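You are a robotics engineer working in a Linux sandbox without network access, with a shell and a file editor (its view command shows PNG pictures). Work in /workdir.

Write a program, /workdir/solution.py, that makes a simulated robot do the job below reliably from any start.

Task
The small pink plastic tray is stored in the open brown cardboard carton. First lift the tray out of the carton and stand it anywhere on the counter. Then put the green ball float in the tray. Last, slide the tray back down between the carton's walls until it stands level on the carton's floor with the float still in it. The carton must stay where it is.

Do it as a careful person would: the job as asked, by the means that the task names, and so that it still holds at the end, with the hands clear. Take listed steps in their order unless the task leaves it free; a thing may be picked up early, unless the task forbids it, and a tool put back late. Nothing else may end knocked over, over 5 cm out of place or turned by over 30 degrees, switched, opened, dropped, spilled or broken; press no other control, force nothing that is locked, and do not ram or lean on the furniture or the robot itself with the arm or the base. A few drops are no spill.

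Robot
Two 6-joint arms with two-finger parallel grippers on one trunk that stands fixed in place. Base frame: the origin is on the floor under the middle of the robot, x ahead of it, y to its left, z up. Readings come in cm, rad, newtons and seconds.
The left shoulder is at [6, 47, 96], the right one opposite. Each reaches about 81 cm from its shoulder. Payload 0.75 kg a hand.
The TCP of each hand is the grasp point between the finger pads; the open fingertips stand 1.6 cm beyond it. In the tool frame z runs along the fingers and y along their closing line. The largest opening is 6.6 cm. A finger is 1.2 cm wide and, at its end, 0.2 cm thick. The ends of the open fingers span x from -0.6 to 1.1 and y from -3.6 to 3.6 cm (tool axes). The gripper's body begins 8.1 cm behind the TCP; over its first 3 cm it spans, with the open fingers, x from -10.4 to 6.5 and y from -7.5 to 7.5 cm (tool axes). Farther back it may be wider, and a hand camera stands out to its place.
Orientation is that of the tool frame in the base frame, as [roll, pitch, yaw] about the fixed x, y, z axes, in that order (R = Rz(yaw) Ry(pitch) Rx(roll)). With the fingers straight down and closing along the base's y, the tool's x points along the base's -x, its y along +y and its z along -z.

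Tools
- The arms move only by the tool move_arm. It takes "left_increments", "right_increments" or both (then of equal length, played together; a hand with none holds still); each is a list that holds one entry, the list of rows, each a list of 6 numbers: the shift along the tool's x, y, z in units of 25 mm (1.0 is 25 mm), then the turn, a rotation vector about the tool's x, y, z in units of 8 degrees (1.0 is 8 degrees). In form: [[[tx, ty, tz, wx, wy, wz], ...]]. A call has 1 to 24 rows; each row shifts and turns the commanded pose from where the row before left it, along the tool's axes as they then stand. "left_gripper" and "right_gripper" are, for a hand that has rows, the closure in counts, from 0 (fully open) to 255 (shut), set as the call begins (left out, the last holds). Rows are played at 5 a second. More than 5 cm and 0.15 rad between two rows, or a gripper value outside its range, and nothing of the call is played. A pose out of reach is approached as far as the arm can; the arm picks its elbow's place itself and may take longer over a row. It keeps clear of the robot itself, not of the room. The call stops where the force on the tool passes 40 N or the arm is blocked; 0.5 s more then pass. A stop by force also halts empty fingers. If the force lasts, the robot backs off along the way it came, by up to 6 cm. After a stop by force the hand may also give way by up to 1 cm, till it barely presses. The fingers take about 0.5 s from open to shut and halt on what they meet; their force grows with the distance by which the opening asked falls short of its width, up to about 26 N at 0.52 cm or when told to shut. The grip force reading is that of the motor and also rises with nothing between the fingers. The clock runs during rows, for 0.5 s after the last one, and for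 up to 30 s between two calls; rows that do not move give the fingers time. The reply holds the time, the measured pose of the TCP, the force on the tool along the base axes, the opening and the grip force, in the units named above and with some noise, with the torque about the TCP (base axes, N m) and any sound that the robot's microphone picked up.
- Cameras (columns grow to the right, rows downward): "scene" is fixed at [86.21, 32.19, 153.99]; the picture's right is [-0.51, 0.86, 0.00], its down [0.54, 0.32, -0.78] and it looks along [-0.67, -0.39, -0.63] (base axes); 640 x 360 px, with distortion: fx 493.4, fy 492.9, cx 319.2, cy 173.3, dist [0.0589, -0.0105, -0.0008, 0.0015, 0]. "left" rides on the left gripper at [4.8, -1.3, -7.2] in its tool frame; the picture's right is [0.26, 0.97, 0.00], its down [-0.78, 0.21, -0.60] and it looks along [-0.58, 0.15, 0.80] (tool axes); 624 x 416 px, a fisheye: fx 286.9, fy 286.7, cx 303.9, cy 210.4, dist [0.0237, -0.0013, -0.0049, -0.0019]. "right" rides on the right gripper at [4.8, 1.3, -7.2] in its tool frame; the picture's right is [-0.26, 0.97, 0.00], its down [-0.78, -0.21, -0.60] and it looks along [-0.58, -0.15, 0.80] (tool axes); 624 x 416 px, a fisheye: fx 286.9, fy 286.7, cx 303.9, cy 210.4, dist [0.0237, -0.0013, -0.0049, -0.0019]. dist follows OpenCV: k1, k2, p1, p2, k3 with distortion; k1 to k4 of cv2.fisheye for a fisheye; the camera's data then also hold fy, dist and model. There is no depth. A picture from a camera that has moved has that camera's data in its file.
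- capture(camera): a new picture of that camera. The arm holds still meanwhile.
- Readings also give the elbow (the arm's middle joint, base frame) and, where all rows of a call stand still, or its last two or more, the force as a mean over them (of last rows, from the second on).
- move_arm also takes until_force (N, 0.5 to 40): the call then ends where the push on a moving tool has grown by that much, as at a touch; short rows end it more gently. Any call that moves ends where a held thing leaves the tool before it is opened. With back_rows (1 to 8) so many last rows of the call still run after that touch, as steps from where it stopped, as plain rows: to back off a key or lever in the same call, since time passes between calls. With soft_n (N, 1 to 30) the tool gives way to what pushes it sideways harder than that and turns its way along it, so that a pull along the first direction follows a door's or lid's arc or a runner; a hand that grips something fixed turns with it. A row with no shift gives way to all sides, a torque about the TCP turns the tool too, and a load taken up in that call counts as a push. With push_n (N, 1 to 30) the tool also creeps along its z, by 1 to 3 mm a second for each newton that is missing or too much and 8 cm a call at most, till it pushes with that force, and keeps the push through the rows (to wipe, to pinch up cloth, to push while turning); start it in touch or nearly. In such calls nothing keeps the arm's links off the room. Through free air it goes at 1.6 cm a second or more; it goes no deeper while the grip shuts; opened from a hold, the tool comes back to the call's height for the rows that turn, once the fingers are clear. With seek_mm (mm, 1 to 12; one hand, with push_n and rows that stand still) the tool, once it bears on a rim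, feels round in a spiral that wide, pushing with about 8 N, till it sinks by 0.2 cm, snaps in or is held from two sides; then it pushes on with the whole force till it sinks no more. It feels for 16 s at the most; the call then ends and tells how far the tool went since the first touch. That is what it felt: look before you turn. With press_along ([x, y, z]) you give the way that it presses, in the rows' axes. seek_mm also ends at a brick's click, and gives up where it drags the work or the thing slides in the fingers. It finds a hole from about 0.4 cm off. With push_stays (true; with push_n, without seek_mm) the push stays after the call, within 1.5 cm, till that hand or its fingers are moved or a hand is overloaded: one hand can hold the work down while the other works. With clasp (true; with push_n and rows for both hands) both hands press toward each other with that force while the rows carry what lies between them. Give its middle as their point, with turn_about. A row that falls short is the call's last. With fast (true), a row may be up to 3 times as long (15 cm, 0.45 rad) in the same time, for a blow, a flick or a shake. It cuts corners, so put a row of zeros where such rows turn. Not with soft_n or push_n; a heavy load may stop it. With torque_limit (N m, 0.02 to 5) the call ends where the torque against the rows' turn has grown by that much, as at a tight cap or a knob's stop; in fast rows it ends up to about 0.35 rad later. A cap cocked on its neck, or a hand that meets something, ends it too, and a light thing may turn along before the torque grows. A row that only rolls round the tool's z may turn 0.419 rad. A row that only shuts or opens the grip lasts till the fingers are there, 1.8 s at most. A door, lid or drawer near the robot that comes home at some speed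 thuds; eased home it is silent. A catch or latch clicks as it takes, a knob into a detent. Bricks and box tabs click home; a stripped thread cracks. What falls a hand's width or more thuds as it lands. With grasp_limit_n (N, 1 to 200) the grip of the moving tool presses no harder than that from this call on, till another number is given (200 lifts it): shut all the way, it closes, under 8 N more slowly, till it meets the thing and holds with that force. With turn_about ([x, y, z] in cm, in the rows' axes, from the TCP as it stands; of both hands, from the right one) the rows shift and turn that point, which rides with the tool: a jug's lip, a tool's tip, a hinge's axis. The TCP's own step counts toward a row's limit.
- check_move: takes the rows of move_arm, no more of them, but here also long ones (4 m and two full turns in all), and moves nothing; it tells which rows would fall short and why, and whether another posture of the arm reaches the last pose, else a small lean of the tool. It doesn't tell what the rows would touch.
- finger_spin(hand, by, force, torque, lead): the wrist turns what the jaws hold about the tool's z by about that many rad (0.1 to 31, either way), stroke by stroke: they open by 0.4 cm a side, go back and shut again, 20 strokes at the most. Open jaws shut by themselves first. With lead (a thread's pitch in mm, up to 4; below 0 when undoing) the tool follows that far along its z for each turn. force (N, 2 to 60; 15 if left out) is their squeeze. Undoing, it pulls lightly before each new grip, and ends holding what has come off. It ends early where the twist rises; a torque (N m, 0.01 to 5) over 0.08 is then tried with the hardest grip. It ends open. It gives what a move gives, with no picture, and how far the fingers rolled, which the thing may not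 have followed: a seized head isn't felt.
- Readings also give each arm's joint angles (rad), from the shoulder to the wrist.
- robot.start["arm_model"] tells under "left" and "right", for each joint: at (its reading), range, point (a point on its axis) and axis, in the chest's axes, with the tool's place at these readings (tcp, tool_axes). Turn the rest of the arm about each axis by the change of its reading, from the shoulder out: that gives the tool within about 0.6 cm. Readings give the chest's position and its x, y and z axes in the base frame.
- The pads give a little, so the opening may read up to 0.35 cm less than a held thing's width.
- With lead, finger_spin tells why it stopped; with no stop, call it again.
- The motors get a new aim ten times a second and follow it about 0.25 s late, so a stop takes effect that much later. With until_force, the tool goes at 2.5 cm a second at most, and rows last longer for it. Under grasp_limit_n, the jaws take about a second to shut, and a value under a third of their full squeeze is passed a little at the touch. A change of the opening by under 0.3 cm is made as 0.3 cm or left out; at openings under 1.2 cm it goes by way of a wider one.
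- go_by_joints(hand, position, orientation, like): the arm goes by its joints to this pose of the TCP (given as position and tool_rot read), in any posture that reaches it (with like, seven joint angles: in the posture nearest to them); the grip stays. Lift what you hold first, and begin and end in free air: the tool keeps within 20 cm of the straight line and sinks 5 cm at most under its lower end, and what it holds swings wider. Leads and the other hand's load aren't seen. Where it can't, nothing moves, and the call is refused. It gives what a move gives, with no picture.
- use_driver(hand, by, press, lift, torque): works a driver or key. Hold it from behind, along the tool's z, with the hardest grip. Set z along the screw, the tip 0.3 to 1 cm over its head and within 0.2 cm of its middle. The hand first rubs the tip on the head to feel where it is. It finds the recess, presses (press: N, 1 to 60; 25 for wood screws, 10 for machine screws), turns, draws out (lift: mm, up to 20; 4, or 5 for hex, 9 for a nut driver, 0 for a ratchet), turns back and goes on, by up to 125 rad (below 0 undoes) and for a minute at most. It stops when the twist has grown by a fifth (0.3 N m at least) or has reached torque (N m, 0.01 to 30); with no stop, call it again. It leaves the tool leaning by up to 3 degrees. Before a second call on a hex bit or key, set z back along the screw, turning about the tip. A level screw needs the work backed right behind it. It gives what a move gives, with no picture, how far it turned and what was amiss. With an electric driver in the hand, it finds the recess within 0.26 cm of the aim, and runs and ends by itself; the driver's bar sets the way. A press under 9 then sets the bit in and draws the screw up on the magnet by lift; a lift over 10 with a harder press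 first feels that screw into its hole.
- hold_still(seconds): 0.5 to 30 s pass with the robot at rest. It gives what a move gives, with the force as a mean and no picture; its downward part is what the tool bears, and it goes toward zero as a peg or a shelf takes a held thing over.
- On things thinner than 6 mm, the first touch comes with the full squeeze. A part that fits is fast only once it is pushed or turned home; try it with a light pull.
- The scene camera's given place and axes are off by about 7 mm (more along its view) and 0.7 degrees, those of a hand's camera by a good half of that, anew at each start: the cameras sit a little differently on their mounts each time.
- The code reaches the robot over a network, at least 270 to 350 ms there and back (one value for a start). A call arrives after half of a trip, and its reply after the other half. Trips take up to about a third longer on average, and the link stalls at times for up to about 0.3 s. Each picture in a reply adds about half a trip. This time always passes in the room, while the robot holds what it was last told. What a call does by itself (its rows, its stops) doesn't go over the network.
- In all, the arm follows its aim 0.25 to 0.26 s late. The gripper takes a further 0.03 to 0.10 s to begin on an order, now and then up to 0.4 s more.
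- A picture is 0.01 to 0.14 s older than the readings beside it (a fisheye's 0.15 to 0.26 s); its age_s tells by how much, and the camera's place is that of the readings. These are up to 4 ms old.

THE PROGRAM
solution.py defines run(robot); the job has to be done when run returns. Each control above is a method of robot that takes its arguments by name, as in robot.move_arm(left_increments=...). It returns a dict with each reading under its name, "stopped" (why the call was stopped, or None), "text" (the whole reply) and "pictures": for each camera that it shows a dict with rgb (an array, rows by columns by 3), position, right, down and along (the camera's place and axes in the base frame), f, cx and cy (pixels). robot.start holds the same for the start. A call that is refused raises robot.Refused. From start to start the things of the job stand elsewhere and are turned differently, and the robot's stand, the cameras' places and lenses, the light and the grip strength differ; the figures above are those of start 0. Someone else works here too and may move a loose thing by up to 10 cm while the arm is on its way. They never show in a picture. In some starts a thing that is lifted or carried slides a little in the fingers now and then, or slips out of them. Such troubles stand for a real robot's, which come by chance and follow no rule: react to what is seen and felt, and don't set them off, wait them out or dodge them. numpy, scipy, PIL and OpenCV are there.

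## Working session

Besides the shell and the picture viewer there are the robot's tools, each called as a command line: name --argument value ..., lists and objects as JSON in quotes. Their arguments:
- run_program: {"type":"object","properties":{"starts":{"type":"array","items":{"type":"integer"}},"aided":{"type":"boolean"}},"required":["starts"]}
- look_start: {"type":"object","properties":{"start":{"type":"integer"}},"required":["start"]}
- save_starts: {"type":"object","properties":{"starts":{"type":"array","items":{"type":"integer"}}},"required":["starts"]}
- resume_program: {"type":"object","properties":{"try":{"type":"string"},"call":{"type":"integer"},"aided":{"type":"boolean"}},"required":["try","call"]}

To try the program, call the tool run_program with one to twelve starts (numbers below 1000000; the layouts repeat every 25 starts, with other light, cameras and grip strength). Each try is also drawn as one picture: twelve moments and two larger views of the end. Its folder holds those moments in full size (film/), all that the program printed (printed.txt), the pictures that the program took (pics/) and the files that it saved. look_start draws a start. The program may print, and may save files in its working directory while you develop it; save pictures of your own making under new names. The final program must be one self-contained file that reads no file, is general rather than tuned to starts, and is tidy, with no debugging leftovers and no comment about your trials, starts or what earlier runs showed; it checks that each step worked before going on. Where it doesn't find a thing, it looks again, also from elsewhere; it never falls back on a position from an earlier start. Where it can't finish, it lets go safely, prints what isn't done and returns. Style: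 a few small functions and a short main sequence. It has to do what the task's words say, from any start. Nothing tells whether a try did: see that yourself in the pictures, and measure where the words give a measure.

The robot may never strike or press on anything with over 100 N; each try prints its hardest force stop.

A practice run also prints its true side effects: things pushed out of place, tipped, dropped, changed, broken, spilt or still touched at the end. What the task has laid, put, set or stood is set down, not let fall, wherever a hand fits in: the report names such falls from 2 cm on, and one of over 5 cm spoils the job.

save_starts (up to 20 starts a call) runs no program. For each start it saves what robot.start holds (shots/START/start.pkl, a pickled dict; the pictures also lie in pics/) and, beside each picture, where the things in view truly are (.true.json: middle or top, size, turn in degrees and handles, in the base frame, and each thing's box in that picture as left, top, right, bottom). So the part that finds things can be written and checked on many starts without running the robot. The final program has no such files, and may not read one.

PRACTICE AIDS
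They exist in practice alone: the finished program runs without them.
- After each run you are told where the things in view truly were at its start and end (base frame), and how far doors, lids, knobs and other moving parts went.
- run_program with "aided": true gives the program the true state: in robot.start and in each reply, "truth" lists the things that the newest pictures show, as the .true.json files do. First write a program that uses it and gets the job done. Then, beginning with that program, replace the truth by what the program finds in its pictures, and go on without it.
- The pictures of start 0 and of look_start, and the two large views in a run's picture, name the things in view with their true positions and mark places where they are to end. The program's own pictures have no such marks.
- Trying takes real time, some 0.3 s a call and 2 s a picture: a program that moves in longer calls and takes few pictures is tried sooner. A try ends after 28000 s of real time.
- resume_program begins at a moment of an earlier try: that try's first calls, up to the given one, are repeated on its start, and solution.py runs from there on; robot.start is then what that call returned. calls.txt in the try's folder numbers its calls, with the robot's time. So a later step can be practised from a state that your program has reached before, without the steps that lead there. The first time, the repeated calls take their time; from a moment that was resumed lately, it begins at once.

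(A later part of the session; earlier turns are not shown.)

run_program --starts '[12,6,11,22,23,14,5,13]' --aided true

```text
start 12: the program ran to its end; ended at 30 s after 17 calls; force stops 0; side effects: pink box is still touched; picture: runs/010_start12/film.png
truly, at the start (base frame, cm): pink desk tray middle [46.9, 7.0, 94.2], turned -90.0 degrees; glass counter top [81.5, -5.0, 92.0], turned -90.0 degrees; ball float middle [55.2, -9.3, 94.1], turned -63.0 degrees; line carton top [46.9, 7.0, 92.4], turned 0.0 degrees; open line carton middle [46.9, 7.0, 94.7], turned 0.0 degrees
truly, at the end (base frame, cm): pink desk tray middle [46.8, 7.0, 95.9], turned -90.0 degrees; ball float middle [55.2, -9.3, 94.1], turned -63.0 degrees; line carton top [46.9, 7.0, 92.4], turned 0.0 degrees; open line carton middle [46.9, 7.0, 94.7], turned 0.0 degrees
[17] Traceback (most recent call last):
  File "solution.py", line 893, in run
    try: _run(_Spy(robot))
         ~~~~^^^^^^^^^^^^^
  File "solution.py", line 825, in run
    stand_tray(bench)
    ~~~~~~~~~~^^^^^^^
  File "solution.py", line 888, in g
    def g(*a): _say('==', n, *[x for x in a if isinstance(x, str)]); return f(*a)
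                                                                            ~^^^^
  File "solution.py", line 764, in stand_tray
    approach(bench, hand, "carton", lambda: (spot @ inv(hand.grasp), 0), tolerance=0.8)
    ~~~~~~~~^^^^^^^^^^^^^^^^^^^^^^^^^^^^^^^^^^^^^^^^^^^^^^^^^^^^^^^^^^^^^^^^^^^^^^^^^^^
TypeError: _wrap.<locals>.g() got an unexpected keyword argument 'tolerance'

start 6: the program ran to its end; ended at 66 s after 38 calls; force stops 0; side effects: pink box is still touched; ball float is still touched; picture: runs/010_start6/film.png
truly, at the start (base frame, cm): pink desk tray middle [45.9, 12.0, 94.2], turned -90.0 degrees; glass counter top [81.5, 0.0, 92.0], turned -90.0 degrees; ball float middle [48.1, -4.5, 94.1], turned 70.0 degrees; line carton top [45.9, 12.0, 92.4], turned 0.0 degrees; open line carton middle [45.9, 12.0, 94.7], turned 0.0 degrees
truly, at the end (base frame, cm): pink desk tray middle [45.8, 12.1, 96.1], turned -90.0 degrees; glass counter top [81.5, 0.0, 92.0], turned -90.0 degrees; ball float middle [48.0, -28.9, 94.1], turned 70.0 degrees; line carton top [45.9, 12.0, 92.4], turned 0.0 degrees; open line carton middle [45.9, 12.0, 94.7], turned 0.0 degrees; steel washer dish middle [73.0, -35.0, 92.7], turned -90.0 degrees; brass shim washer middle [74.2, -36.2, 92.4], turned -90.0 degrees; toothbrush middle [71.0, -58.0, 92.8], turned -93.0 degrees; cross screwdriver middle [78.0, -58.0, 93.2], turned -86.0 degrees; reel oil bottle middle [86.0, -49.0, 97.1], turned -90.0 degrees; reel oil bottle cap middle [86.0, -49.0, 101.8], turned -90.0 degrees
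[38] Traceback (most recent call last):
  File "solution.py", line 893, in run
    try: _run(_Spy(robot))
         ~~~~^^^^^^^^^^^^^
  File "solution.py", line 825, in run
    stand_tray(bench)
    ~~~~~~~~~~^^^^^^^
  File "solution.py", line 888, in g
    def g(*a): _say('==', n, *[x for x in a if isinstance(x, str)]); return f(*a)
                                                                            ~^^^^
  File "solution.py", line 764, in stand_tray
    approach(bench, hand, "carton", lambda: (spot @ inv(hand.grasp), 0), tolerance=0.8)
    ~~~~~~~~^^^^^^^^^^^^^^^^^^^^^^^^^^^^^^^^^^^^^^^^^^^^^^^^^^^^^^^^^^^^^^^^^^^^^^^^^^^
TypeError: _wrap.<locals>.g() got an unexpected keyword argument 'tolerance'

start 11: the program ran to its end; ended at 69 s after 36 calls; force stops 0; side effects: pink box is still touched; ball float is still touched; picture: runs/010_start11/film.png
truly, at the start (base frame, cm): pink desk tray middle [44.5, 7.0, 94.2], turned -90.0 degrees; glass counter top [81.5, -5.0, 92.0], turned -90.0 degrees; ball float middle [49.1, -10.1, 94.1], turned -14.0 degrees; line carton top [44.5, 7.0, 92.4], turned 0.0 degrees; open line carton middle [44.5, 7.0, 94.7], turned 0.0 degrees
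truly, at the end (base frame, cm): pink desk tray middle [44.5, 6.8, 96.1], turned -91.0 degrees; glass counter top [81.5, -5.0, 92.0], turned -90.0 degrees; ball float middle [49.0, -33.4, 94.2], turned -12.0 degrees; line carton top [44.5, 7.0, 92.4], turned 0.0 degrees; open line carton middle [44.5, 7.0, 94.7], turned 0.0 degrees; steel washer dish middle [73.0, -40.0, 92.7], turned -90.0 degrees; toothbrush middle [71.0, -63.0, 92.8], turned -93.0 degrees; cross screwdriver middle [78.0, -63.0, 93.2], turned -86.0 degrees; reel oil bottle middle [86.0, -54.0, 97.1], turned -90.0 degrees; reel oil bottle cap middle [86.0, -54.0, 101.8], turned -90.0 degrees
[36] Traceback (most recent call last):
  File "solution.py", line 893, in run
    try: _run(_Spy(robot))
         ~~~~^^^^^^^^^^^^^
  File "solution.py", line 825, in run
    stand_tray(bench)
    ~~~~~~~~~~^^^^^^^
  File "solution.py", line 888, in g
    def g(*a): _say('==', n, *[x for x in a if isinstance(x, str)]); return f(*a)
                                                                            ~^^^^
  File "solution.py", line 764, in stand_tray
    approach(bench, hand, "carton", lambda: (spot @ inv(hand.grasp), 0), tolerance=0.8)
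    ~~~~~~~~^^^^^^^^^^^^^^^^^^^^^^^^^^^^^^^^^^^^^^^^^^^^^^^^^^^^^^^^^^^^^^^^^^^^^^^^^^^
TypeError: _wrap.<locals>.g() got an unexpected keyword argument 'tolerance'

start 22: the program ran to its end; ended at 64 s after 32 calls; force stops 0; side effects: pink box is still touched; ball float is still touched; picture: runs/010_start22/film.png
truly, at the start (base frame, cm): pink desk tray middle [44.9, 7.0, 94.2], turned -90.0 degrees; glass counter top [81.5, -5.0, 92.0], turned -90.0 degrees; ball float middle [48.6, -10.7, 94.1], turned 16.0 degrees; line carton top [44.9, 7.0, 92.4], turned 0.0 degrees; open line carton middle [44.9, 7.0, 94.7], turned 0.0 degrees
truly, at the end (base frame, cm): pink desk tray middle [44.8, 6.9, 95.9], turned -90.0 degrees; glass counter top [81.5, -5.0, 92.0], turned -90.0 degrees; ball float middle [48.6, -34.1, 94.2], turned 16.0 degrees; open line carton middle [44.9, 7.0, 94.7], turned 0.0 degrees; steel washer dish middle [73.0, -40.0, 92.7], turned -90.0 degrees; toothbrush middle [71.0, -63.0, 92.8], turned -93.0 degrees; cross screwdriver middle [78.0, -63.0, 93.2], turned -86.0 degrees; reel oil bottle middle [86.0, -54.0, 97.1], turned -90.0 degrees; reel oil bottle cap middle [86.0, -54.0, 101.8], turned -90.0 degrees
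[32] Traceback (most recent call last):
  File "solution.py", line 893, in run
    try: _run(_Spy(robot))
         ~~~~^^^^^^^^^^^^^
  File "solution.py", line 825, in run
    stand_tray(bench)
    ~~~~~~~~~~^^^^^^^
  File "solution.py", line 888, in g
    def g(*a): _say('==', n, *[x for x in a if isinstance(x, str)]); return f(*a)
                                                                            ~^^^^
  File "solution.py", line 764, in stand_tray
    approach(bench, hand, "carton", lambda: (spot @ inv(hand.grasp), 0), tolerance=0.8)
    ~~~~~~~~^^^^^^^^^^^^^^^^^^^^^^^^^^^^^^^^^^^^^^^^^^^^^^^^^^^^^^^^^^^^^^^^^^^^^^^^^^^
TypeError: _wrap.<locals>.g() got an unexpected keyword argument 'tolerance'

start 23: the program ran to its end; ended at 35 s after 18 calls; force stops 0; side effects: pink box is still touched; picture: runs/010_start23/film.png
truly, at the start (base frame, cm): pink desk tray middle [38.3, 7.0, 94.2], turned -90.0 degrees; glass counter top [76.5, -5.0, 92.0], turned -90.0 degrees; ball float middle [43.2, -11.4, 94.1], turned 31.0 degrees; line carton top [38.3, 7.0, 92.4], turned 0.0 degrees; open line carton middle [38.3, 7.0, 94.7], turned 0.0 degrees
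truly, at the end (base frame, cm): pink desk tray middle [38.3, 6.9, 96.3], turned -90.0 degrees; ball float middle [43.2, -11.4, 94.1], turned 31.0 degrees; line carton top [38.3, 7.0, 92.4], turned 0.0 degrees; open line carton middle [38.3, 7.0, 94.7], turned 0.0 degrees; steel washer dish middle [68.0, -40.0, 92.7], turned -90.0 degrees
[18] Traceback (most recent call last):
  File "solution.py", line 893, in run
    try: _run(_Spy(robot))
         ~~~~^^^^^^^^^^^^^
  File "solution.py", line 825, in run
    stand_tray(bench)
    ~~~~~~~~~~^^^^^^^
  File "solution.py", line 888, in g
    def g(*a): _say('==', n, *[x for x in a if isinstance(x, str)]); return f(*a)
                                                                            ~^^^^
  File "solution.py", line 764, in stand_tray
    approach(bench, hand, "carton", lambda: (spot @ inv(hand.grasp), 0), tolerance=0.8)
    ~~~~~~~~^^^^^^^^^^^^^^^^^^^^^^^^^^^^^^^^^^^^^^^^^^^^^^^^^^^^^^^^^^^^^^^^^^^^^^^^^^^
TypeError: _wrap.<locals>.g() got an unexpected keyword argument 'tolerance'

start 14: the program ran to its end; ended at 68 s after 38 calls; force stops 0; side effects: pink box is still touched; ball float is still touched; picture: runs/010_start14/film.png
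truly, at the start (base frame, cm): pink desk tray middle [36.2, 12.0, 94.2], turned -90.0 degrees; glass counter top [76.5, 0.0, 92.0], turned -90.0 degrees; ball float middle [43.5, -3.9, 94.1], turned -40.0 degrees; line carton top [36.2, 12.0, 92.4], turned 0.0 degrees; open line carton middle [36.2, 12.0, 94.7], turned 0.0 degrees
truly, at the end (base frame, cm): pink desk tray middle [36.2, 12.1, 96.2], turned -90.0 degrees; glass counter top [76.5, 0.0, 92.0], turned -90.0 degrees; ball float middle [43.3, -29.4, 94.1], turned -39.0 degrees; line carton top [36.2, 12.0, 92.4], turned 0.0 degrees; open line carton middle [36.2, 12.0, 94.7], turned 0.0 degrees; steel washer dish middle [68.0, -35.0, 92.7], turned -90.0 degrees; toothbrush middle [66.0, -58.0, 92.8], turned -93.0 degrees; cross screwdriver middle [73.0, -58.0, 93.2], turned -86.0 degrees; reel oil bottle middle [81.0, -49.0, 97.1], turned -90.0 degrees; reel oil bottle cap middle [81.0, -49.0, 101.8], turned -90.0 degrees
[38] Traceback (most recent call last):
  File "solution.py", line 893, in run
    try: _run(_Spy(robot))
         ~~~~^^^^^^^^^^^^^
  File "solution.py", line 825, in run
    stand_tray(bench)
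    ~~~~~~~~~~^^^^^^^
  File "solution.py", line 888, in g
    def g(*a): _say('==', n, *[x for x in a if isinstance(x, str)]); return f(*a)
                                                                            ~^^^^
  File "solution.py", line 764, in stand_tray
    approach(bench, hand, "carton", lambda: (spot @ inv(hand.grasp), 0), tolerance=0.8)
    ~~~~~~~~^^^^^^^^^^^^^^^^^^^^^^^^^^^^^^^^^^^^^^^^^^^^^^^^^^^^^^^^^^^^^^^^^^^^^^^^^^^
TypeError: _wrap.<locals>.g() got an unexpected keyword argument 'tolerance'

start 5: the program ran to its end; ended at 73 s after 41 calls; force stops 0; side effects: pink box is still touched; ball float is still touched; picture: runs/010_start5/film.png
truly, at the start (base frame, cm): pink desk tray middle [42.9, 12.0, 94.2], turned -90.0 degrees; glass counter top [81.5, 0.0, 92.0], turned -90.0 degrees; ball float middle [48.4, -4.0, 94.1], turned 63.0 degrees; line carton top [42.9, 12.0, 92.4], turned 0.0 degrees; open line carton middle [42.9, 12.0, 94.7], turned 0.0 degrees
truly, at the end (base frame, cm): pink desk tray middle [42.9, 11.8, 96.2], turned -90.0 degrees; glass counter top [81.5, 0.0, 92.0], turned -90.0 degrees; ball float middle [45.5, -27.8, 94.2], turned 62.0 degrees; line carton top [42.9, 12.0, 92.4], turned 0.0 degrees; open line carton middle [42.9, 12.0, 94.7], turned 0.0 degrees; steel washer dish middle [73.0, -35.0, 92.7], turned -90.0 degrees; toothbrush middle [71.0, -58.0, 92.8], turned -93.0 degrees; cross screwdriver middle [78.0, -58.0, 93.2], turned -86.0 degrees
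[41] Traceback (most recent call last):
  File "solution.py", line 893, in run
    try: _run(_Spy(robot))
         ~~~~^^^^^^^^^^^^^
  File "solution.py", line 825, in run
    stand_tray(bench)
    ~~~~~~~~~~^^^^^^^
  File "solution.py", line 888, in g
    def g(*a): _say('==', n, *[x for x in a if isinstance(x, str)]); return f(*a)
                                                                            ~^^^^
  File "solution.py", line 764, in stand_tray
    approach(bench, hand, "carton", lambda: (spot @ inv(hand.grasp), 0), tolerance=0.8)
    ~~~~~~~~^^^^^^^^^^^^^^^^^^^^^^^^^^^^^^^^^^^^^^^^^^^^^^^^^^^^^^^^^^^^^^^^^^^^^^^^^^^
TypeError: _wrap.<locals>.g() got an unexpected keyword argument 'tolerance'

start 13: the program ran to its end; ended at 32 s after 19 calls; force stops 0; side effects: pink box is still touched; picture: runs/010_start13/film.png
truly, at the start (base frame, cm): pink desk tray middle [44.0, 12.0, 94.2], turned -90.0 degrees; glass counter top [76.5, 0.0, 92.0], turned -90.0 degrees; ball float middle [49.9, -3.6, 94.1], turned -163.0 degrees; line carton top [44.0, 12.0, 92.4], turned 0.0 degrees; open line carton middle [44.0, 12.0, 94.7], turned 0.0 degrees; toothbrush middle [66.0, -58.0, 92.8], turned -93.0 degrees
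truly, at the end (base frame, cm): pink desk tray middle [44.0, 12.2, 96.0], turned -90.0 degrees; glass counter top [76.5, 0.0, 92.0], turned -90.0 degrees; ball float middle [49.9, -3.6, 94.1], turned -163.0 degrees; line carton top [44.0, 12.0, 92.4], turned 0.0 degrees; open line carton middle [44.0, 12.0, 94.7], turned 0.0 degrees; steel washer dish middle [68.0, -35.0, 92.7], turned -90.0 degrees; crumpled tissue middle [88.0, 15.6, 92.8]
[19] Traceback (most recent call last):
  File "solution.py", line 893, in run
    try: _run(_Spy(robot))
         ~~~~^^^^^^^^^^^^^
  File "solution.py", line 825, in run
    stand_tray(bench)
    ~~~~~~~~~~^^^^^^^
  File "solution.py", line 888, in g
    def g(*a): _say('==', n, *[x for x in a if isinstance(x, str)]); return f(*a)
                                                                            ~^^^^
  File "solution.py", line 764, in stand_tray
    approach(bench, hand, "carton", lambda: (spot @ inv(hand.grasp), 0), tolerance=0.8)
    ~~~~~~~~^^^^^^^^^^^^^^^^^^^^^^^^^^^^^^^^^^^^^^^^^^^^^^^^^^^^^^^^^^^^^^^^^^^^^^^^^^^
TypeError: _wrap.<locals>.g() got an unexpected keyword argument 'tolerance'
```

```bash
cd /workdir/dev; sed -i "s/    def g(\*a): _say('==', n, \*\[x for x in a if isinstance(x, str)\]); return f(\*a)/    def g(*a, **k): _say('==', n, *[x for x in a if isinstance(x, str)]); return f(*a, **k)/" harness.py; grep -n "def g" harness.py; cat main.py harness.py > ../solution.py; cat ../runs/010_start11/trace.txt
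```

```text
53:    def g(*a, **k): _say('==', n, *[x for x in a if isinstance(x, str)]); return f(*a, **k)
== survey
[1] look scene off [-0.01  0.03  0.27] [0.2 0.  0. ] edge None
      carton seen [(17, 109), (105, 105), 6, (105, 105)] [45.52  6.52 92.  ] -0.6
      tray   seen [(34, 34), (34, 34), 6, (34, 34)] [-0.15  0.26  2.  ] yaw -0.4 tilt 0.1  ERR [-0.15  0.26 -0.2 ] true yaw 0.0 tilt 0
      ball   seen [(56, 56)] [  4.56 -17.31   2.05]  ERR [-0.04 -0.21 -0.05]
[2] go right x1 [ 32.   -30.56 111.99] az 0 lean 0 err [ 0.02 -0.19  0.07] spare 13.2 open 6.59
[5] go left x2 [ 32.    30.54 111.99] az 0 lean 0 err [0.03 0.06 0.16] spare 13.3 open 6.59
== stand_tray
[7] go left x1 [ 31.     9.52 110.  ] az 0 lean 0 err [-0.07 -0.23 -0.15] spare 4.2 open 6.59
[8] look left off [ 0.61 -0.75 -0.08] [-1.  -2.5  2. ] edge None
      carton seen [(123, 123)] [45.52  6.52 92.  ] -0.6
      tray   seen [(56, 56)] [0.16 0.01 2.08] yaw -0.6 tilt 0.7  ERR [ 0.16  0.01 -0.12] true yaw 0.0 tilt 0
      ball   ---- [(0, 0), (0, 0)]
== take_ball_aside
[9] go left x1 [ 32.    30.54 111.99] az 0 lean 0 err [-0.16  0.1   0.26] spare 13.4 open 6.59
== pick_up ball
[10] grip right 6.6 -> 6.59
== approach ball
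[12] go right x2 [ 46.45 -13.68 101.98] az 39 lean 30 err [ 0.1  -0.02 -0.17] spare 12.2 open 6.59
[13] look right off [ 0.79 -0.31 -0.3 ] [ 1.6  1.  -0.8] edge -7.6
      carton seen [(29, 79), (74, 75)] [45.52  6.52 92.  ] -0.6
      tray   ---- [(0, 0), (0, 0), 8, (0, 14)]
      ball   seen [(94, 94)] [  4.72 -16.89   1.88]  ERR [ 0.12  0.21 -0.22]
[14] go right x1 [ 46.62 -13.27 101.82] az 39 lean 30 err [-0.15  0.06  0.09] spare 12.5 open 6.59
[15] look right off [ 0.73 -0.35 -0.31] [ 1.8  0.8 -0.5] edge -7.6
      carton seen [(81, 85)] [45.52  6.52 92.  ] -0.6
      tray   ---- [(0, 0), (0, 0), 8, (5, 6)]
      ball   seen [(93, 93)] [  4.69 -16.92   1.85]  ERR [ 0.09  0.18 -0.25]
[16] go right x1 [ 48.71 -11.55  97.01] az 39 lean 30 err [-0.09 -0.08  0.  ] spare 12.0 open 6.59
[17] look right off [ 0.73 -0.33 -0.29] [ 1.7  0.6 -0.6] edge -7.6
      carton seen [(41, 42)] [45.52  6.52 92.  ] -0.6
      tray   ---- [(0, 0), (0, 0)]
      ball   seen [(128, 135)] [  4.75 -17.     2.01]  ERR [ 0.15  0.1  -0.09]
[18] go right x1 [ 50.11 -10.51  94.14] az 39 lean 30 err [-0.06  0.06  0.07] spare 11.3 open 6.59
[19] grip right 0 -> 3.86
[20] go right x1 [ 50.24 -10.33  96.29] az 40 lean 30 err [-0.09 -0.22 -0.39] spare 10.5 open 3.86
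[21] look right off [ 0.73 -0.34 -0.3 ] [ 1.8  0.7 -0.6] edge -7.6
      carton seen [(47, 48)] [45.52  6.52 92.  ] -0.6
      tray   ---- [(0, 0), (0, 0), 8, (0, 0)]
      ball   seen [(151, 154)] [  4.63 -17.25   3.64] inhand [ 0.41 -0.01  0.05] [0. 0. 0.]  ERR [ 0.03  0.15 -0.16]
[23] go right x2 [ 50.14 -33.72  95.29] az 39 lean 29 err [ 0.11  0.   -0.18] spare 20.1 open 3.82
[24] go right x1 [ 50.14 -33.72  94.29] az 39 lean 29 err [0.05 0.04 0.07] spare 20.5 open 3.82
== pick_up tray
[25] grip left 1.4 -> 1.41
== approach tray
[27] go left x2 [ 40.21  10.95 102.69] az -1 lean 38 err [-0.   -0.18 -0.07] spare 13.5 open 1.41
[28] look left off [ 0.7  -1.    0.18] [ 0.1 -2.2  3.5] edge -7.6
      carton seen [(159, 160)] [45.52  6.52 92.  ] -0.6
      tray   seen [(109, 109)] [ 0.01 -0.03  2.23] yaw -0.3 tilt 0.3  ERR [ 0.01 -0.03  0.03] true yaw 0.0 tilt 0
      ball   ---- [(0, 0), (0, 0)]
[29] go left x1 [ 40.03  10.95 102.81] az -1 lean 38 err [-0.06  0.02 -0.  ] spare 13.7 open 1.41
[30] look left off [ 0.71 -1.03  0.17] [ 0.3 -2.2  3.5] edge -7.6
      carton seen [(158, 159)] [45.52  6.52 92.  ] -0.6
      tray   seen [(104, 104)] [ 0.01 -0.03  2.23] yaw -0.2 tilt 0.2  ERR [ 0.01 -0.03  0.03] true yaw 0.0 tilt 0
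      ball   ---- [(0, 0), (0, 0)]
[31] go left x1 [43.4  10.87 98.48] az -1 lean 38 err [-0.03  0.14 -0.2 ] spare 13.8 open 1.41
[32] look left off [ 0.78 -1.04  0.16] [ 0.2 -2.1  3.7] edge -7.6
      carton seen [(107, 109)] [45.52  6.52 92.  ] -0.6
      tray   seen [(91, 91)] [ 0.09 -0.03  2.22] yaw -0.5 tilt 0.2  ERR [ 0.09 -0.03  0.02] true yaw 0.0 tilt 0
      ball   ---- [(0, 0), (0, 0)]
[33] go left x1 [45.67 10.82 95.72] az -1 lean 38 err [ 0.03 -0.16  0.04] spare 13.6 open 1.41
[34] grip left 0 -> 0.29
[35] go left x1 [45.76 10.65 97.79] az -2 lean 38 err [ 0.01 -0.01 -0.26] spare 12.8 open 0.29
[36] look left off [ 0.74 -1.15  0.09] [-0.2 -2.   3.8] edge -7.6
      carton seen [(132, 134)] [45.52  6.52 92.  ] -0.6
      tray   seen [(78, 85)] [-0.1  -0.32  4.08] yaw -0.7 tilt 0.1 inhand [ 2.22 -4.31  2.49] [ 0.   7.7 -0.1]  ERR [-0.1  -0.12 -0.02] true yaw -1.0 tilt 0
      ball   ---- [(0, 0), (0, 0)]
>>> Traceback (most recent call last):
  File "solution.py", line 893, in run
    try: _run(_Spy(robot))
         ~~~~^^^^^^^^^^^^^
  File "solution.py", line 825, in run
    stand_tray(bench)
    ~~~~~~~~~~^^^^^^^
  File "solution.py", line 888, in g
    def g(*a): _say('==', n, *[x for x in a if isinstance(x, str)]); return f(*a)
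                                                                            ~^^^^
  File "solution.py", line 764, in stand_tray
    approach(bench, hand, "carton", lambda: (spot @ inv(hand.grasp), 0), tolerance=0.8)
    ~~~~~~~~^^^^^^^^^^^^^^^^^^^^^^^^^^^^^^^^^^^^^^^^^^^^^^^^^^^^^^^^^^^^^^^^^^^^^^^^^^^
TypeError: _wrap.<locals>.g() got an unexpected keyword argument 'tolerance'

cpu 11.6
```

run_program --starts '[12,11]' --aided true

```text
start 12: the program ran to its end; ended at 141 s after 80 calls; force stops 0; side effects: none; picture: runs/011_start12/film.png
truly, at the start (base frame, cm): pink desk tray middle [46.9, 7.0, 94.2], turned -90.0 degrees; glass counter top [81.5, -5.0, 92.0], turned -90.0 degrees; ball float middle [55.2, -9.3, 94.1], turned -63.0 degrees; line carton top [46.9, 7.0, 92.4], turned 0.0 degrees; open line carton middle [46.9, 7.0, 94.7], turned 0.0 degrees
truly, at the end (base frame, cm): pink desk tray middle [48.0, 6.7, 94.2], turned -91.0 degrees; ball float middle [47.6, 4.9, 94.9], turned -121.0 degrees; line carton top [46.9, 7.1, 92.4], turned 0.0 degrees; open line carton middle [46.9, 7.1, 94.7], turned 0.0 degrees; steel washer dish middle [73.0, -40.0, 92.7], turned -90.0 degrees
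[80] Done: the tray stands in the carton with the ball in it.

start 11: the program ran to its end; ended at 197 s after 110 calls; force stops 0; side effects: none; picture: runs/011_start11/film.png
truly, at the start (base frame, cm): pink desk tray middle [44.5, 7.0, 94.2], turned -90.0 degrees; glass counter top [81.5, -5.0, 92.0], turned -90.0 degrees; ball float middle [49.1, -10.1, 94.1], turned -14.0 degrees; line carton top [44.5, 7.0, 92.4], turned 0.0 degrees; open line carton middle [44.5, 7.0, 94.7], turned 0.0 degrees
truly, at the end (base frame, cm): pink desk tray middle [44.6, 6.2, 94.2], turned -89.0 degrees; ball float middle [45.2, 5.6, 94.9], turned -47.0 degrees; line carton top [44.4, 6.4, 92.4], turned 1.0 degrees; open line carton middle [44.4, 6.4, 94.7], turned 1.0 degrees
[76] STOPPED stopped in row 8 (left hand): the held thing left the tool; the commanded pose is now the measured one
[76] Trouble: the tray slipped out of the fingers.
[110] Done: the tray stands in the carton with the ball in it.
```

```bash
cd /workdir/runs; sed -n '/== fill_tray/,$p' 011_start11/trace.txt | cut -c1-200; cat 011_start11/printed.txt | tail -5
```

```text
== fill_tray
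== approach tray
[50] go right x1 [ 50.18 -33.63  99.  ] az 39 lean 30 err [ 0.1  -0.04 -0.2 ] spare 18.0 open 3.87
[51] go right x1 [ 42.84 -11.42  99.  ] az -6 lean 30 err [-0.   -0.15  0.21] spare 11.5 open 3.81
[52] look right off [ 0.69 -0.14  0.21] [ 2.4 -1.8  1.4] edge -7.6
      carton seen [(25, 27)] [45.52  6.52 92.  ] -0.6
      tray   seen [(138, 147)] [ -2.95 -15.59   1.62] yaw -0.4 tilt 0.5  ERR [-0.15  0.21 -0.18] true yaw 2.0 tilt 0
      ball   seen [(150, 151)] [ -2.46 -17.88   7.61] inhand [ 0.4  -0.03 -0.06] [0. 0. 0.]  ERR [-0.16  0.12 -0.09]
[53] go right x1 [ 42.74 -11.06  98.64] az -8 lean 31 err [-0.19  0.08  0.05] spare 11.2 open 3.81
[54] look right off [ 0.69 -0.1   0.24] [ 2.5 -1.9  1.4] edge -7.6
      carton seen [(21, 21)] [45.52  6.52 92.  ] -0.6
      tray   seen [(153, 164)] [ -2.98 -15.61   1.67] yaw -0.4 tilt 0.5  ERR [-0.18  0.19 -0.13] true yaw 2.0 tilt 0
      ball   seen [(149, 150)] [ -3.13 -17.47   6.55] inhand [ 0.42 -0.02 -0.08] [0. 0. 0.]  ERR [-0.23  0.23 -0.05]
[55] go right x1 [ 42.74 -11.08  95.72] az -8 lean 31 err [ 0.06 -0.13  0.  ] spare 12.4 open 3.81
[56] look right off [ 0.69 -0.1   0.24] [ 2.5 -1.9  1.4] edge -7.6
      carton ---- [(0, 0), (0, 0), 8, (1, 10)]
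      tray   seen [(120, 147), (120, 147), 8, (120, 147)] [ -2.93 -15.65   1.67] yaw -0.6 tilt 0.4  ERR [-0.13  0.15 -0.13] true yaw 2.0 tilt 0
      ball   seen [(135, 147)] [ -2.78 -17.78   3.49] inhand [ 0.34 -0.05 -0.03] [0. 0. 0.]  ERR [-0.18  0.12 -0.11]
[57] go right x1 [ 42.69 -11.09  94.23] az -8 lean 31 err [0.11 0.02 0.48] spare 13.0 open 3.81
== let_go
[58] grip right 4.9 -> 4.91
[59] go right x1 [ 39.2  -10.56 100.68] az -8 lean 31 err [-0.19 -0.02 -0.42] spare 12.0 open 4.91
[60] grip right 6.6 -> 6.59
[61] look right off [ 0.69 -0.1   0.24] [ 2.5 -1.9  1.4] edge -7.6
      carton ---- [(7, 10), (7, 10), 8, (5, 23)]
      tray   seen [(177, 195)] [ -2.95 -15.72   1.67] yaw -0.2 tilt 0.6  ERR [-0.15  0.08 -0.13] true yaw 2.0 tilt 0
      ball   seen [(81, 90)] [ -2.73 -17.81   2.45]  ERR [-0.13 -0.01 -0.05]
[63] go right x2 [ 32.   -30.56 111.99] az 0 lean 0 err [ 0.08 -0.11 -0.14] spare 13.7 open 6.59
== return_tray
== pick_up tray
[64] grip left 1.4 -> 1.39
== approach tray
[65] go left x1 [ 37.44  -4.67 103.03] az -2 lean 30 err [-0.13 -0.07  0.15] spare 0.5 open 1.39
[66] look left off [ 0.45 -0.92 -0.04] [-0.1 -2.4  2.7] edge -7.6
      carton seen [(132, 139)] [45.52  6.52 92.  ] -0.6
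      tray   seen [(163, 180)] [ -2.85 -15.88   1.81] yaw 1.3 tilt 0.5  ERR [-0.05 -0.08  0.01] true yaw 2.0 tilt 0
      ball   seen [(78, 81)] [ -2.49 -17.99   2.54]  ERR [ 0.11 -0.19  0.04]
[68] go left x2 [40.17 -4.93 98.41] az -0 lean 30 err [ 0.18  0.04 -0.41] spare 0.7 open 1.39
[69] look left off [ 0.53 -0.97 -0.08] [-0.2 -2.1  2.9] edge -7.6
      carton seen [(96, 104)] [45.52  6.52 92.  ] -0.6
      tray   seen [(161, 187)] [ -2.85 -15.87   1.85] yaw 1.5 tilt 0.2  ERR [-0.05 -0.07  0.05] true yaw 2.0 tilt 0
      ball   seen [(103, 105)] [ -2.5 -18.    2.6]  ERR [ 0.1 -0.2  0.1]
[71] go left x2 [41.89 -5.   95.44] az 1 lean 30 err [-0.04  0.17 -0.15] spare 0.8 open 1.39
[72] grip left 0 -> 0.29
[73] go left x1 [41.87 -4.83 97.27] az 1 lean 30 err [-0.01  0.06 -0.89] spare 0.4 open 0.29
[74] look left off [ 0.55 -0.98 -0.08] [-0.3 -2.2  2.9] edge -7.6
      carton seen [(65, 78), (66, 78), 8, (38, 77)] [45.52  6.52 92.  ] -0.6
      tray   seen [(140, 170), (140, 170)] [ -2.98 -15.64   2.97] yaw 0.1 tilt 1.0 inhand [ 1.23 -4.31  3.06] [ 0.1  0.3 -0.2]  ERR [-0.08 -0.14  0.07] true yaw 0.0 tilt 1
      ball   seen [(69, 70)] [ -2.62 -17.79   3.71] inhand [-0.36 -6.46  1.06] [0. 0. 0.]  ERR [ 0.08 -0.29  0.01]
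== approach carton
[75] go left x1 [ 41.92  -4.76 102.5 ] az -2 lean 31 err [-0.01 -0.28  0.04] spare -0.9 open 0.29
>>> STOPPED stopped in row 8 (left hand): the held thing left the tool; the commanded pose is now the measured one
[76] go left x1 [ 45.1   10.58 102.5 ] az -1 lean 30 err [-0.13  0.04  0.58] spare 8.8 open 0.0
>>> Trouble: the tray slipped out of the fingers.
== free_hands
== let_go
[77] grip left 1.3 -> 1.3
[78] go left x1 [ 41.44  10.73 109.13] az -3 lean 30 err [ 0.21  0.11 -0.16] spare 7.5 open 1.3
[79] grip left 6.6 -> 6.58
[80] look left off [ 0.73 -0.99  0.13] [-0.6 -2.6  3. ] edge -7.6
      carton seen [(137, 137)] [45.52  6.52 92.  ] -0.6
      tray   seen [(0, 22), (0, 22), 8, (85, 85)] [ 0.09 -1.04  2.13] yaw 0.6 tilt 0.6  ERR [ 0.09 -0.04 -0.07] true yaw 1.0 tilt 0
      ball   ---- [(0, 0), (0, 0)]
[81] go left x1 [ 32.    30.54 111.99] az 0 lean 0 err [-0.06 -0.05  0.06] spare 13.7 open 6.58
[83] go right x2 [ 32.   -30.56 111.99] az 0 lean 0 err [ 0.08 -0.07 -0.29] spare 13.7 open 6.59
== survey
[84] look scene off [-0.07  0.11  0.27] [0.1 0.  0. ] edge -7.6
      carton seen [(105, 105)] [45.52  6.52 92.  ] -0.6
      tray   seen [(30, 33), (30, 33), 6, (30, 33)] [-0.21 -0.73  1.99] yaw 0.2 tilt 0.4  ERR [-0.21  0.27 -0.21] true yaw 1.0 tilt 0
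      ball   seen [(49, 50)] [-0.88 -0.83  2.12]  ERR [-0.28  0.47 -0.78]
[86] go right x2 [ 32.   -30.56 111.99] az 0 lean 0 err [ 0.23  0.11 -0.42] spare 13.7 open 6.59
[87] go left x1 [ 32.    30.54 111.99] az 0 lean 0 err [ 0.16  0.09 -0.18] spare 13.7 open 6.58
== return_tray
== pick_up tray
[88] grip left 1.4 -> 1.38
== approach tray
[89] go left x1 [ 40.25  10.16 103.35] az -1 lean 30 err [-0.19  0.01 -0.15] spare 10.9 open 1.38
[90] look left off [ 0.76 -0.93  0.15] [-0.3 -2.3  3.3] edge -7.6
      carton seen [(165, 168)] [45.52  6.52 92.  ] -0.6
      tray   seen [(95, 95)] [-0.02 -1.02  2.21] yaw 0.7 tilt 0.6  ERR [-0.02 -0.02  0.01] true yaw 1.0 tilt 0
      ball   seen [(67, 67)] [-0.58 -1.35  2.9 ]  ERR [ 0.02 -0.05 -0.  ]
[91] go left x1 [ 40.38   9.86 103.57] az -0 lean 31 err [-0.01 -0.05  0.14] spare 10.5 open 1.38
[92] look left off [ 0.77 -0.94  0.14] [-0.2 -2.4  3.2] edge -7.6
      carton seen [(160, 161)] [45.52  6.52 92.  ] -0.6
      tray   seen [(106, 107)] [ 0.   -1.02  2.18] yaw 0.5 tilt 0.7  ERR [ 0.   -0.02 -0.02] true yaw 1.0 tilt 0
      ball   seen [(66, 66)] [-0.6  -1.34  2.92]  ERR [-0.   -0.04  0.02]
[93] go left x1 [43.21  9.85 98.78] az -1 lean 31 err [ 0.07  0.16 -0.21] spare 11.3 open 1.38
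[94] look left off [ 0.83 -0.94  0.13] [-0.3 -2.1  3.5] edge -7.6
      carton seen [(112, 119)] [45.52  6.52 92.  ] -0.6
      tray   seen [(62, 63)] [ 0.   -1.02  2.23] yaw 1.0 tilt 0.2  ERR [ 0.   -0.02  0.03] true yaw 1.0 tilt 0
      ball   seen [(86, 89)] [-0.57 -1.34  2.91]  ERR [ 0.03 -0.04  0.01]
[95] go left x1 [44.95  9.81 95.85] az 1 lean 30 err [-0.08 -0.23  0.23] spare 11.2 open 1.38
[96] grip left 0 -> 0.29
[97] go left x1 [45.04  9.49 98.13] az 0 lean 30 err [-0.14  0.13 -0.52] spare 10.2 open 0.29
[98] look left off [ 0.99 -0.41  0.07] [-0.1 -2.2  4.1] edge -7.6
      carton seen [(136, 136)] [45.52  6.52 92.  ] -0.6
      tray   seen [(70, 87), (70, 87)] [-0.06 -0.61  3.79] yaw 0.9 tilt 0.6 inhand [ 1.45 -4.31  3.36] [-0.  -0.1 -0.1]  ERR [-0.06 -0.01  0.09] true yaw 1.0 tilt 1
      ball   seen [(53, 58)] [ 0.19 -1.21  4.41] inhand [ 0.03 -4.9   1.36] [0. 0. 0.]  ERR [ 0.09 -0.11  0.01]
== approach carton
[99] go left x1 [ 45.04  10.2  103.  ] az 1 lean 29 err [ 0.1  -0.04 -0.11] spare 7.9 open 0.29
[100] go left x1 [ 45.16  10.58 103.  ] az -1 lean 30 err [-0.27 -0.06 -0.08] spare 8.4 open 0.29
[101] look left off [ 0.96 -0.38  0.14] [-0.3 -2.1  3.8] edge -7.6
      carton seen [(33, 33)] [45.52  6.52 92.  ] -0.6
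      tray   seen [(161, 188)] [-0.24 -0.23  8.6 ] yaw 0.1 tilt 1.1 inhand [ 1.71 -4.26  3.91] [-0.2  0.8 -0.1]  ERR [-0.14 -0.03  0.1 ] true yaw 1.0 tilt 2
      ball   seen [(65, 74)] [ 0.57 -0.86  9.26] inhand [-0.24 -4.9   2.19] [0. 0. 0.]  ERR [ 0.07 -0.06  0.06]
[103] go left x2 [45.05 10.55 97.83] az -1 lean 31 err [-0.1  -0.08 -0.13] spare 11.0 open 0.29
[104] look left off [ 0.99 -0.37  0.13] [ 0.  -2.1  4.2] edge -7.6
      carton seen [(132, 132)] [45.52  6.52 92.  ] -0.6
      tray   seen [(76, 77)] [-0.17 -0.3   3.25] yaw -0.9 tilt 0.5 inhand [ 1.71 -4.25  3.9 ] [-0.2  0.9 -0.2]  ERR [-0.07 -0.    0.05] true yaw 0.0 tilt 1
      ball   seen [(62, 74), (62, 74)] [ 0.64 -0.98  3.89] inhand [-0.24 -4.91  2.22] [0. 0. 0.]  ERR [ 0.14 -0.08 -0.01]
[105] go left x1 [45.06 10.53 96.32] az -1 lean 31 err [0.11 0.06 0.27] spare 11.5 open 0.29
== let_go
[106] grip left 1.3 -> 1.3
[107] go left x1 [ 41.53  10.62 102.54] az -1 lean 31 err [-0.06 -0.01 -0.02] spare 10.8 open 1.3
[108] grip left 4 -> 3.98
[109] look left off [ 0.89 -0.32  0.13] [ 0.  -2.3  3.8] edge -7.6
      carton seen [(165, 168)] [45.52  6.52 92.  ] -0.6
      tray   seen [(105, 106)] [ 0.14 -0.26  2.24] yaw 0.5 tilt 0.4  ERR [-0.06 -0.06  0.04] true yaw 1.0 tilt 0
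      ball   seen [(93, 100)] [ 0.93 -0.83  2.84]  ERR [ 0.13 -0.03 -0.06]
[110] go left x1 [ 32.    30.54 111.99] az 0 lean 0 err [-0.04  0.18  0.11] spare 13.5 open 3.98
>>> Done: the tray stands in the carton with the ball in it.
cpu 19.8
[76] STOPPED stopped in row 8 (left hand): the held thing left the tool; the commanded pose is now the measured one
[76] Trouble: the tray slipped out of the fingers.
[110] Done: the tray stands in the carton with the ball in it.
```

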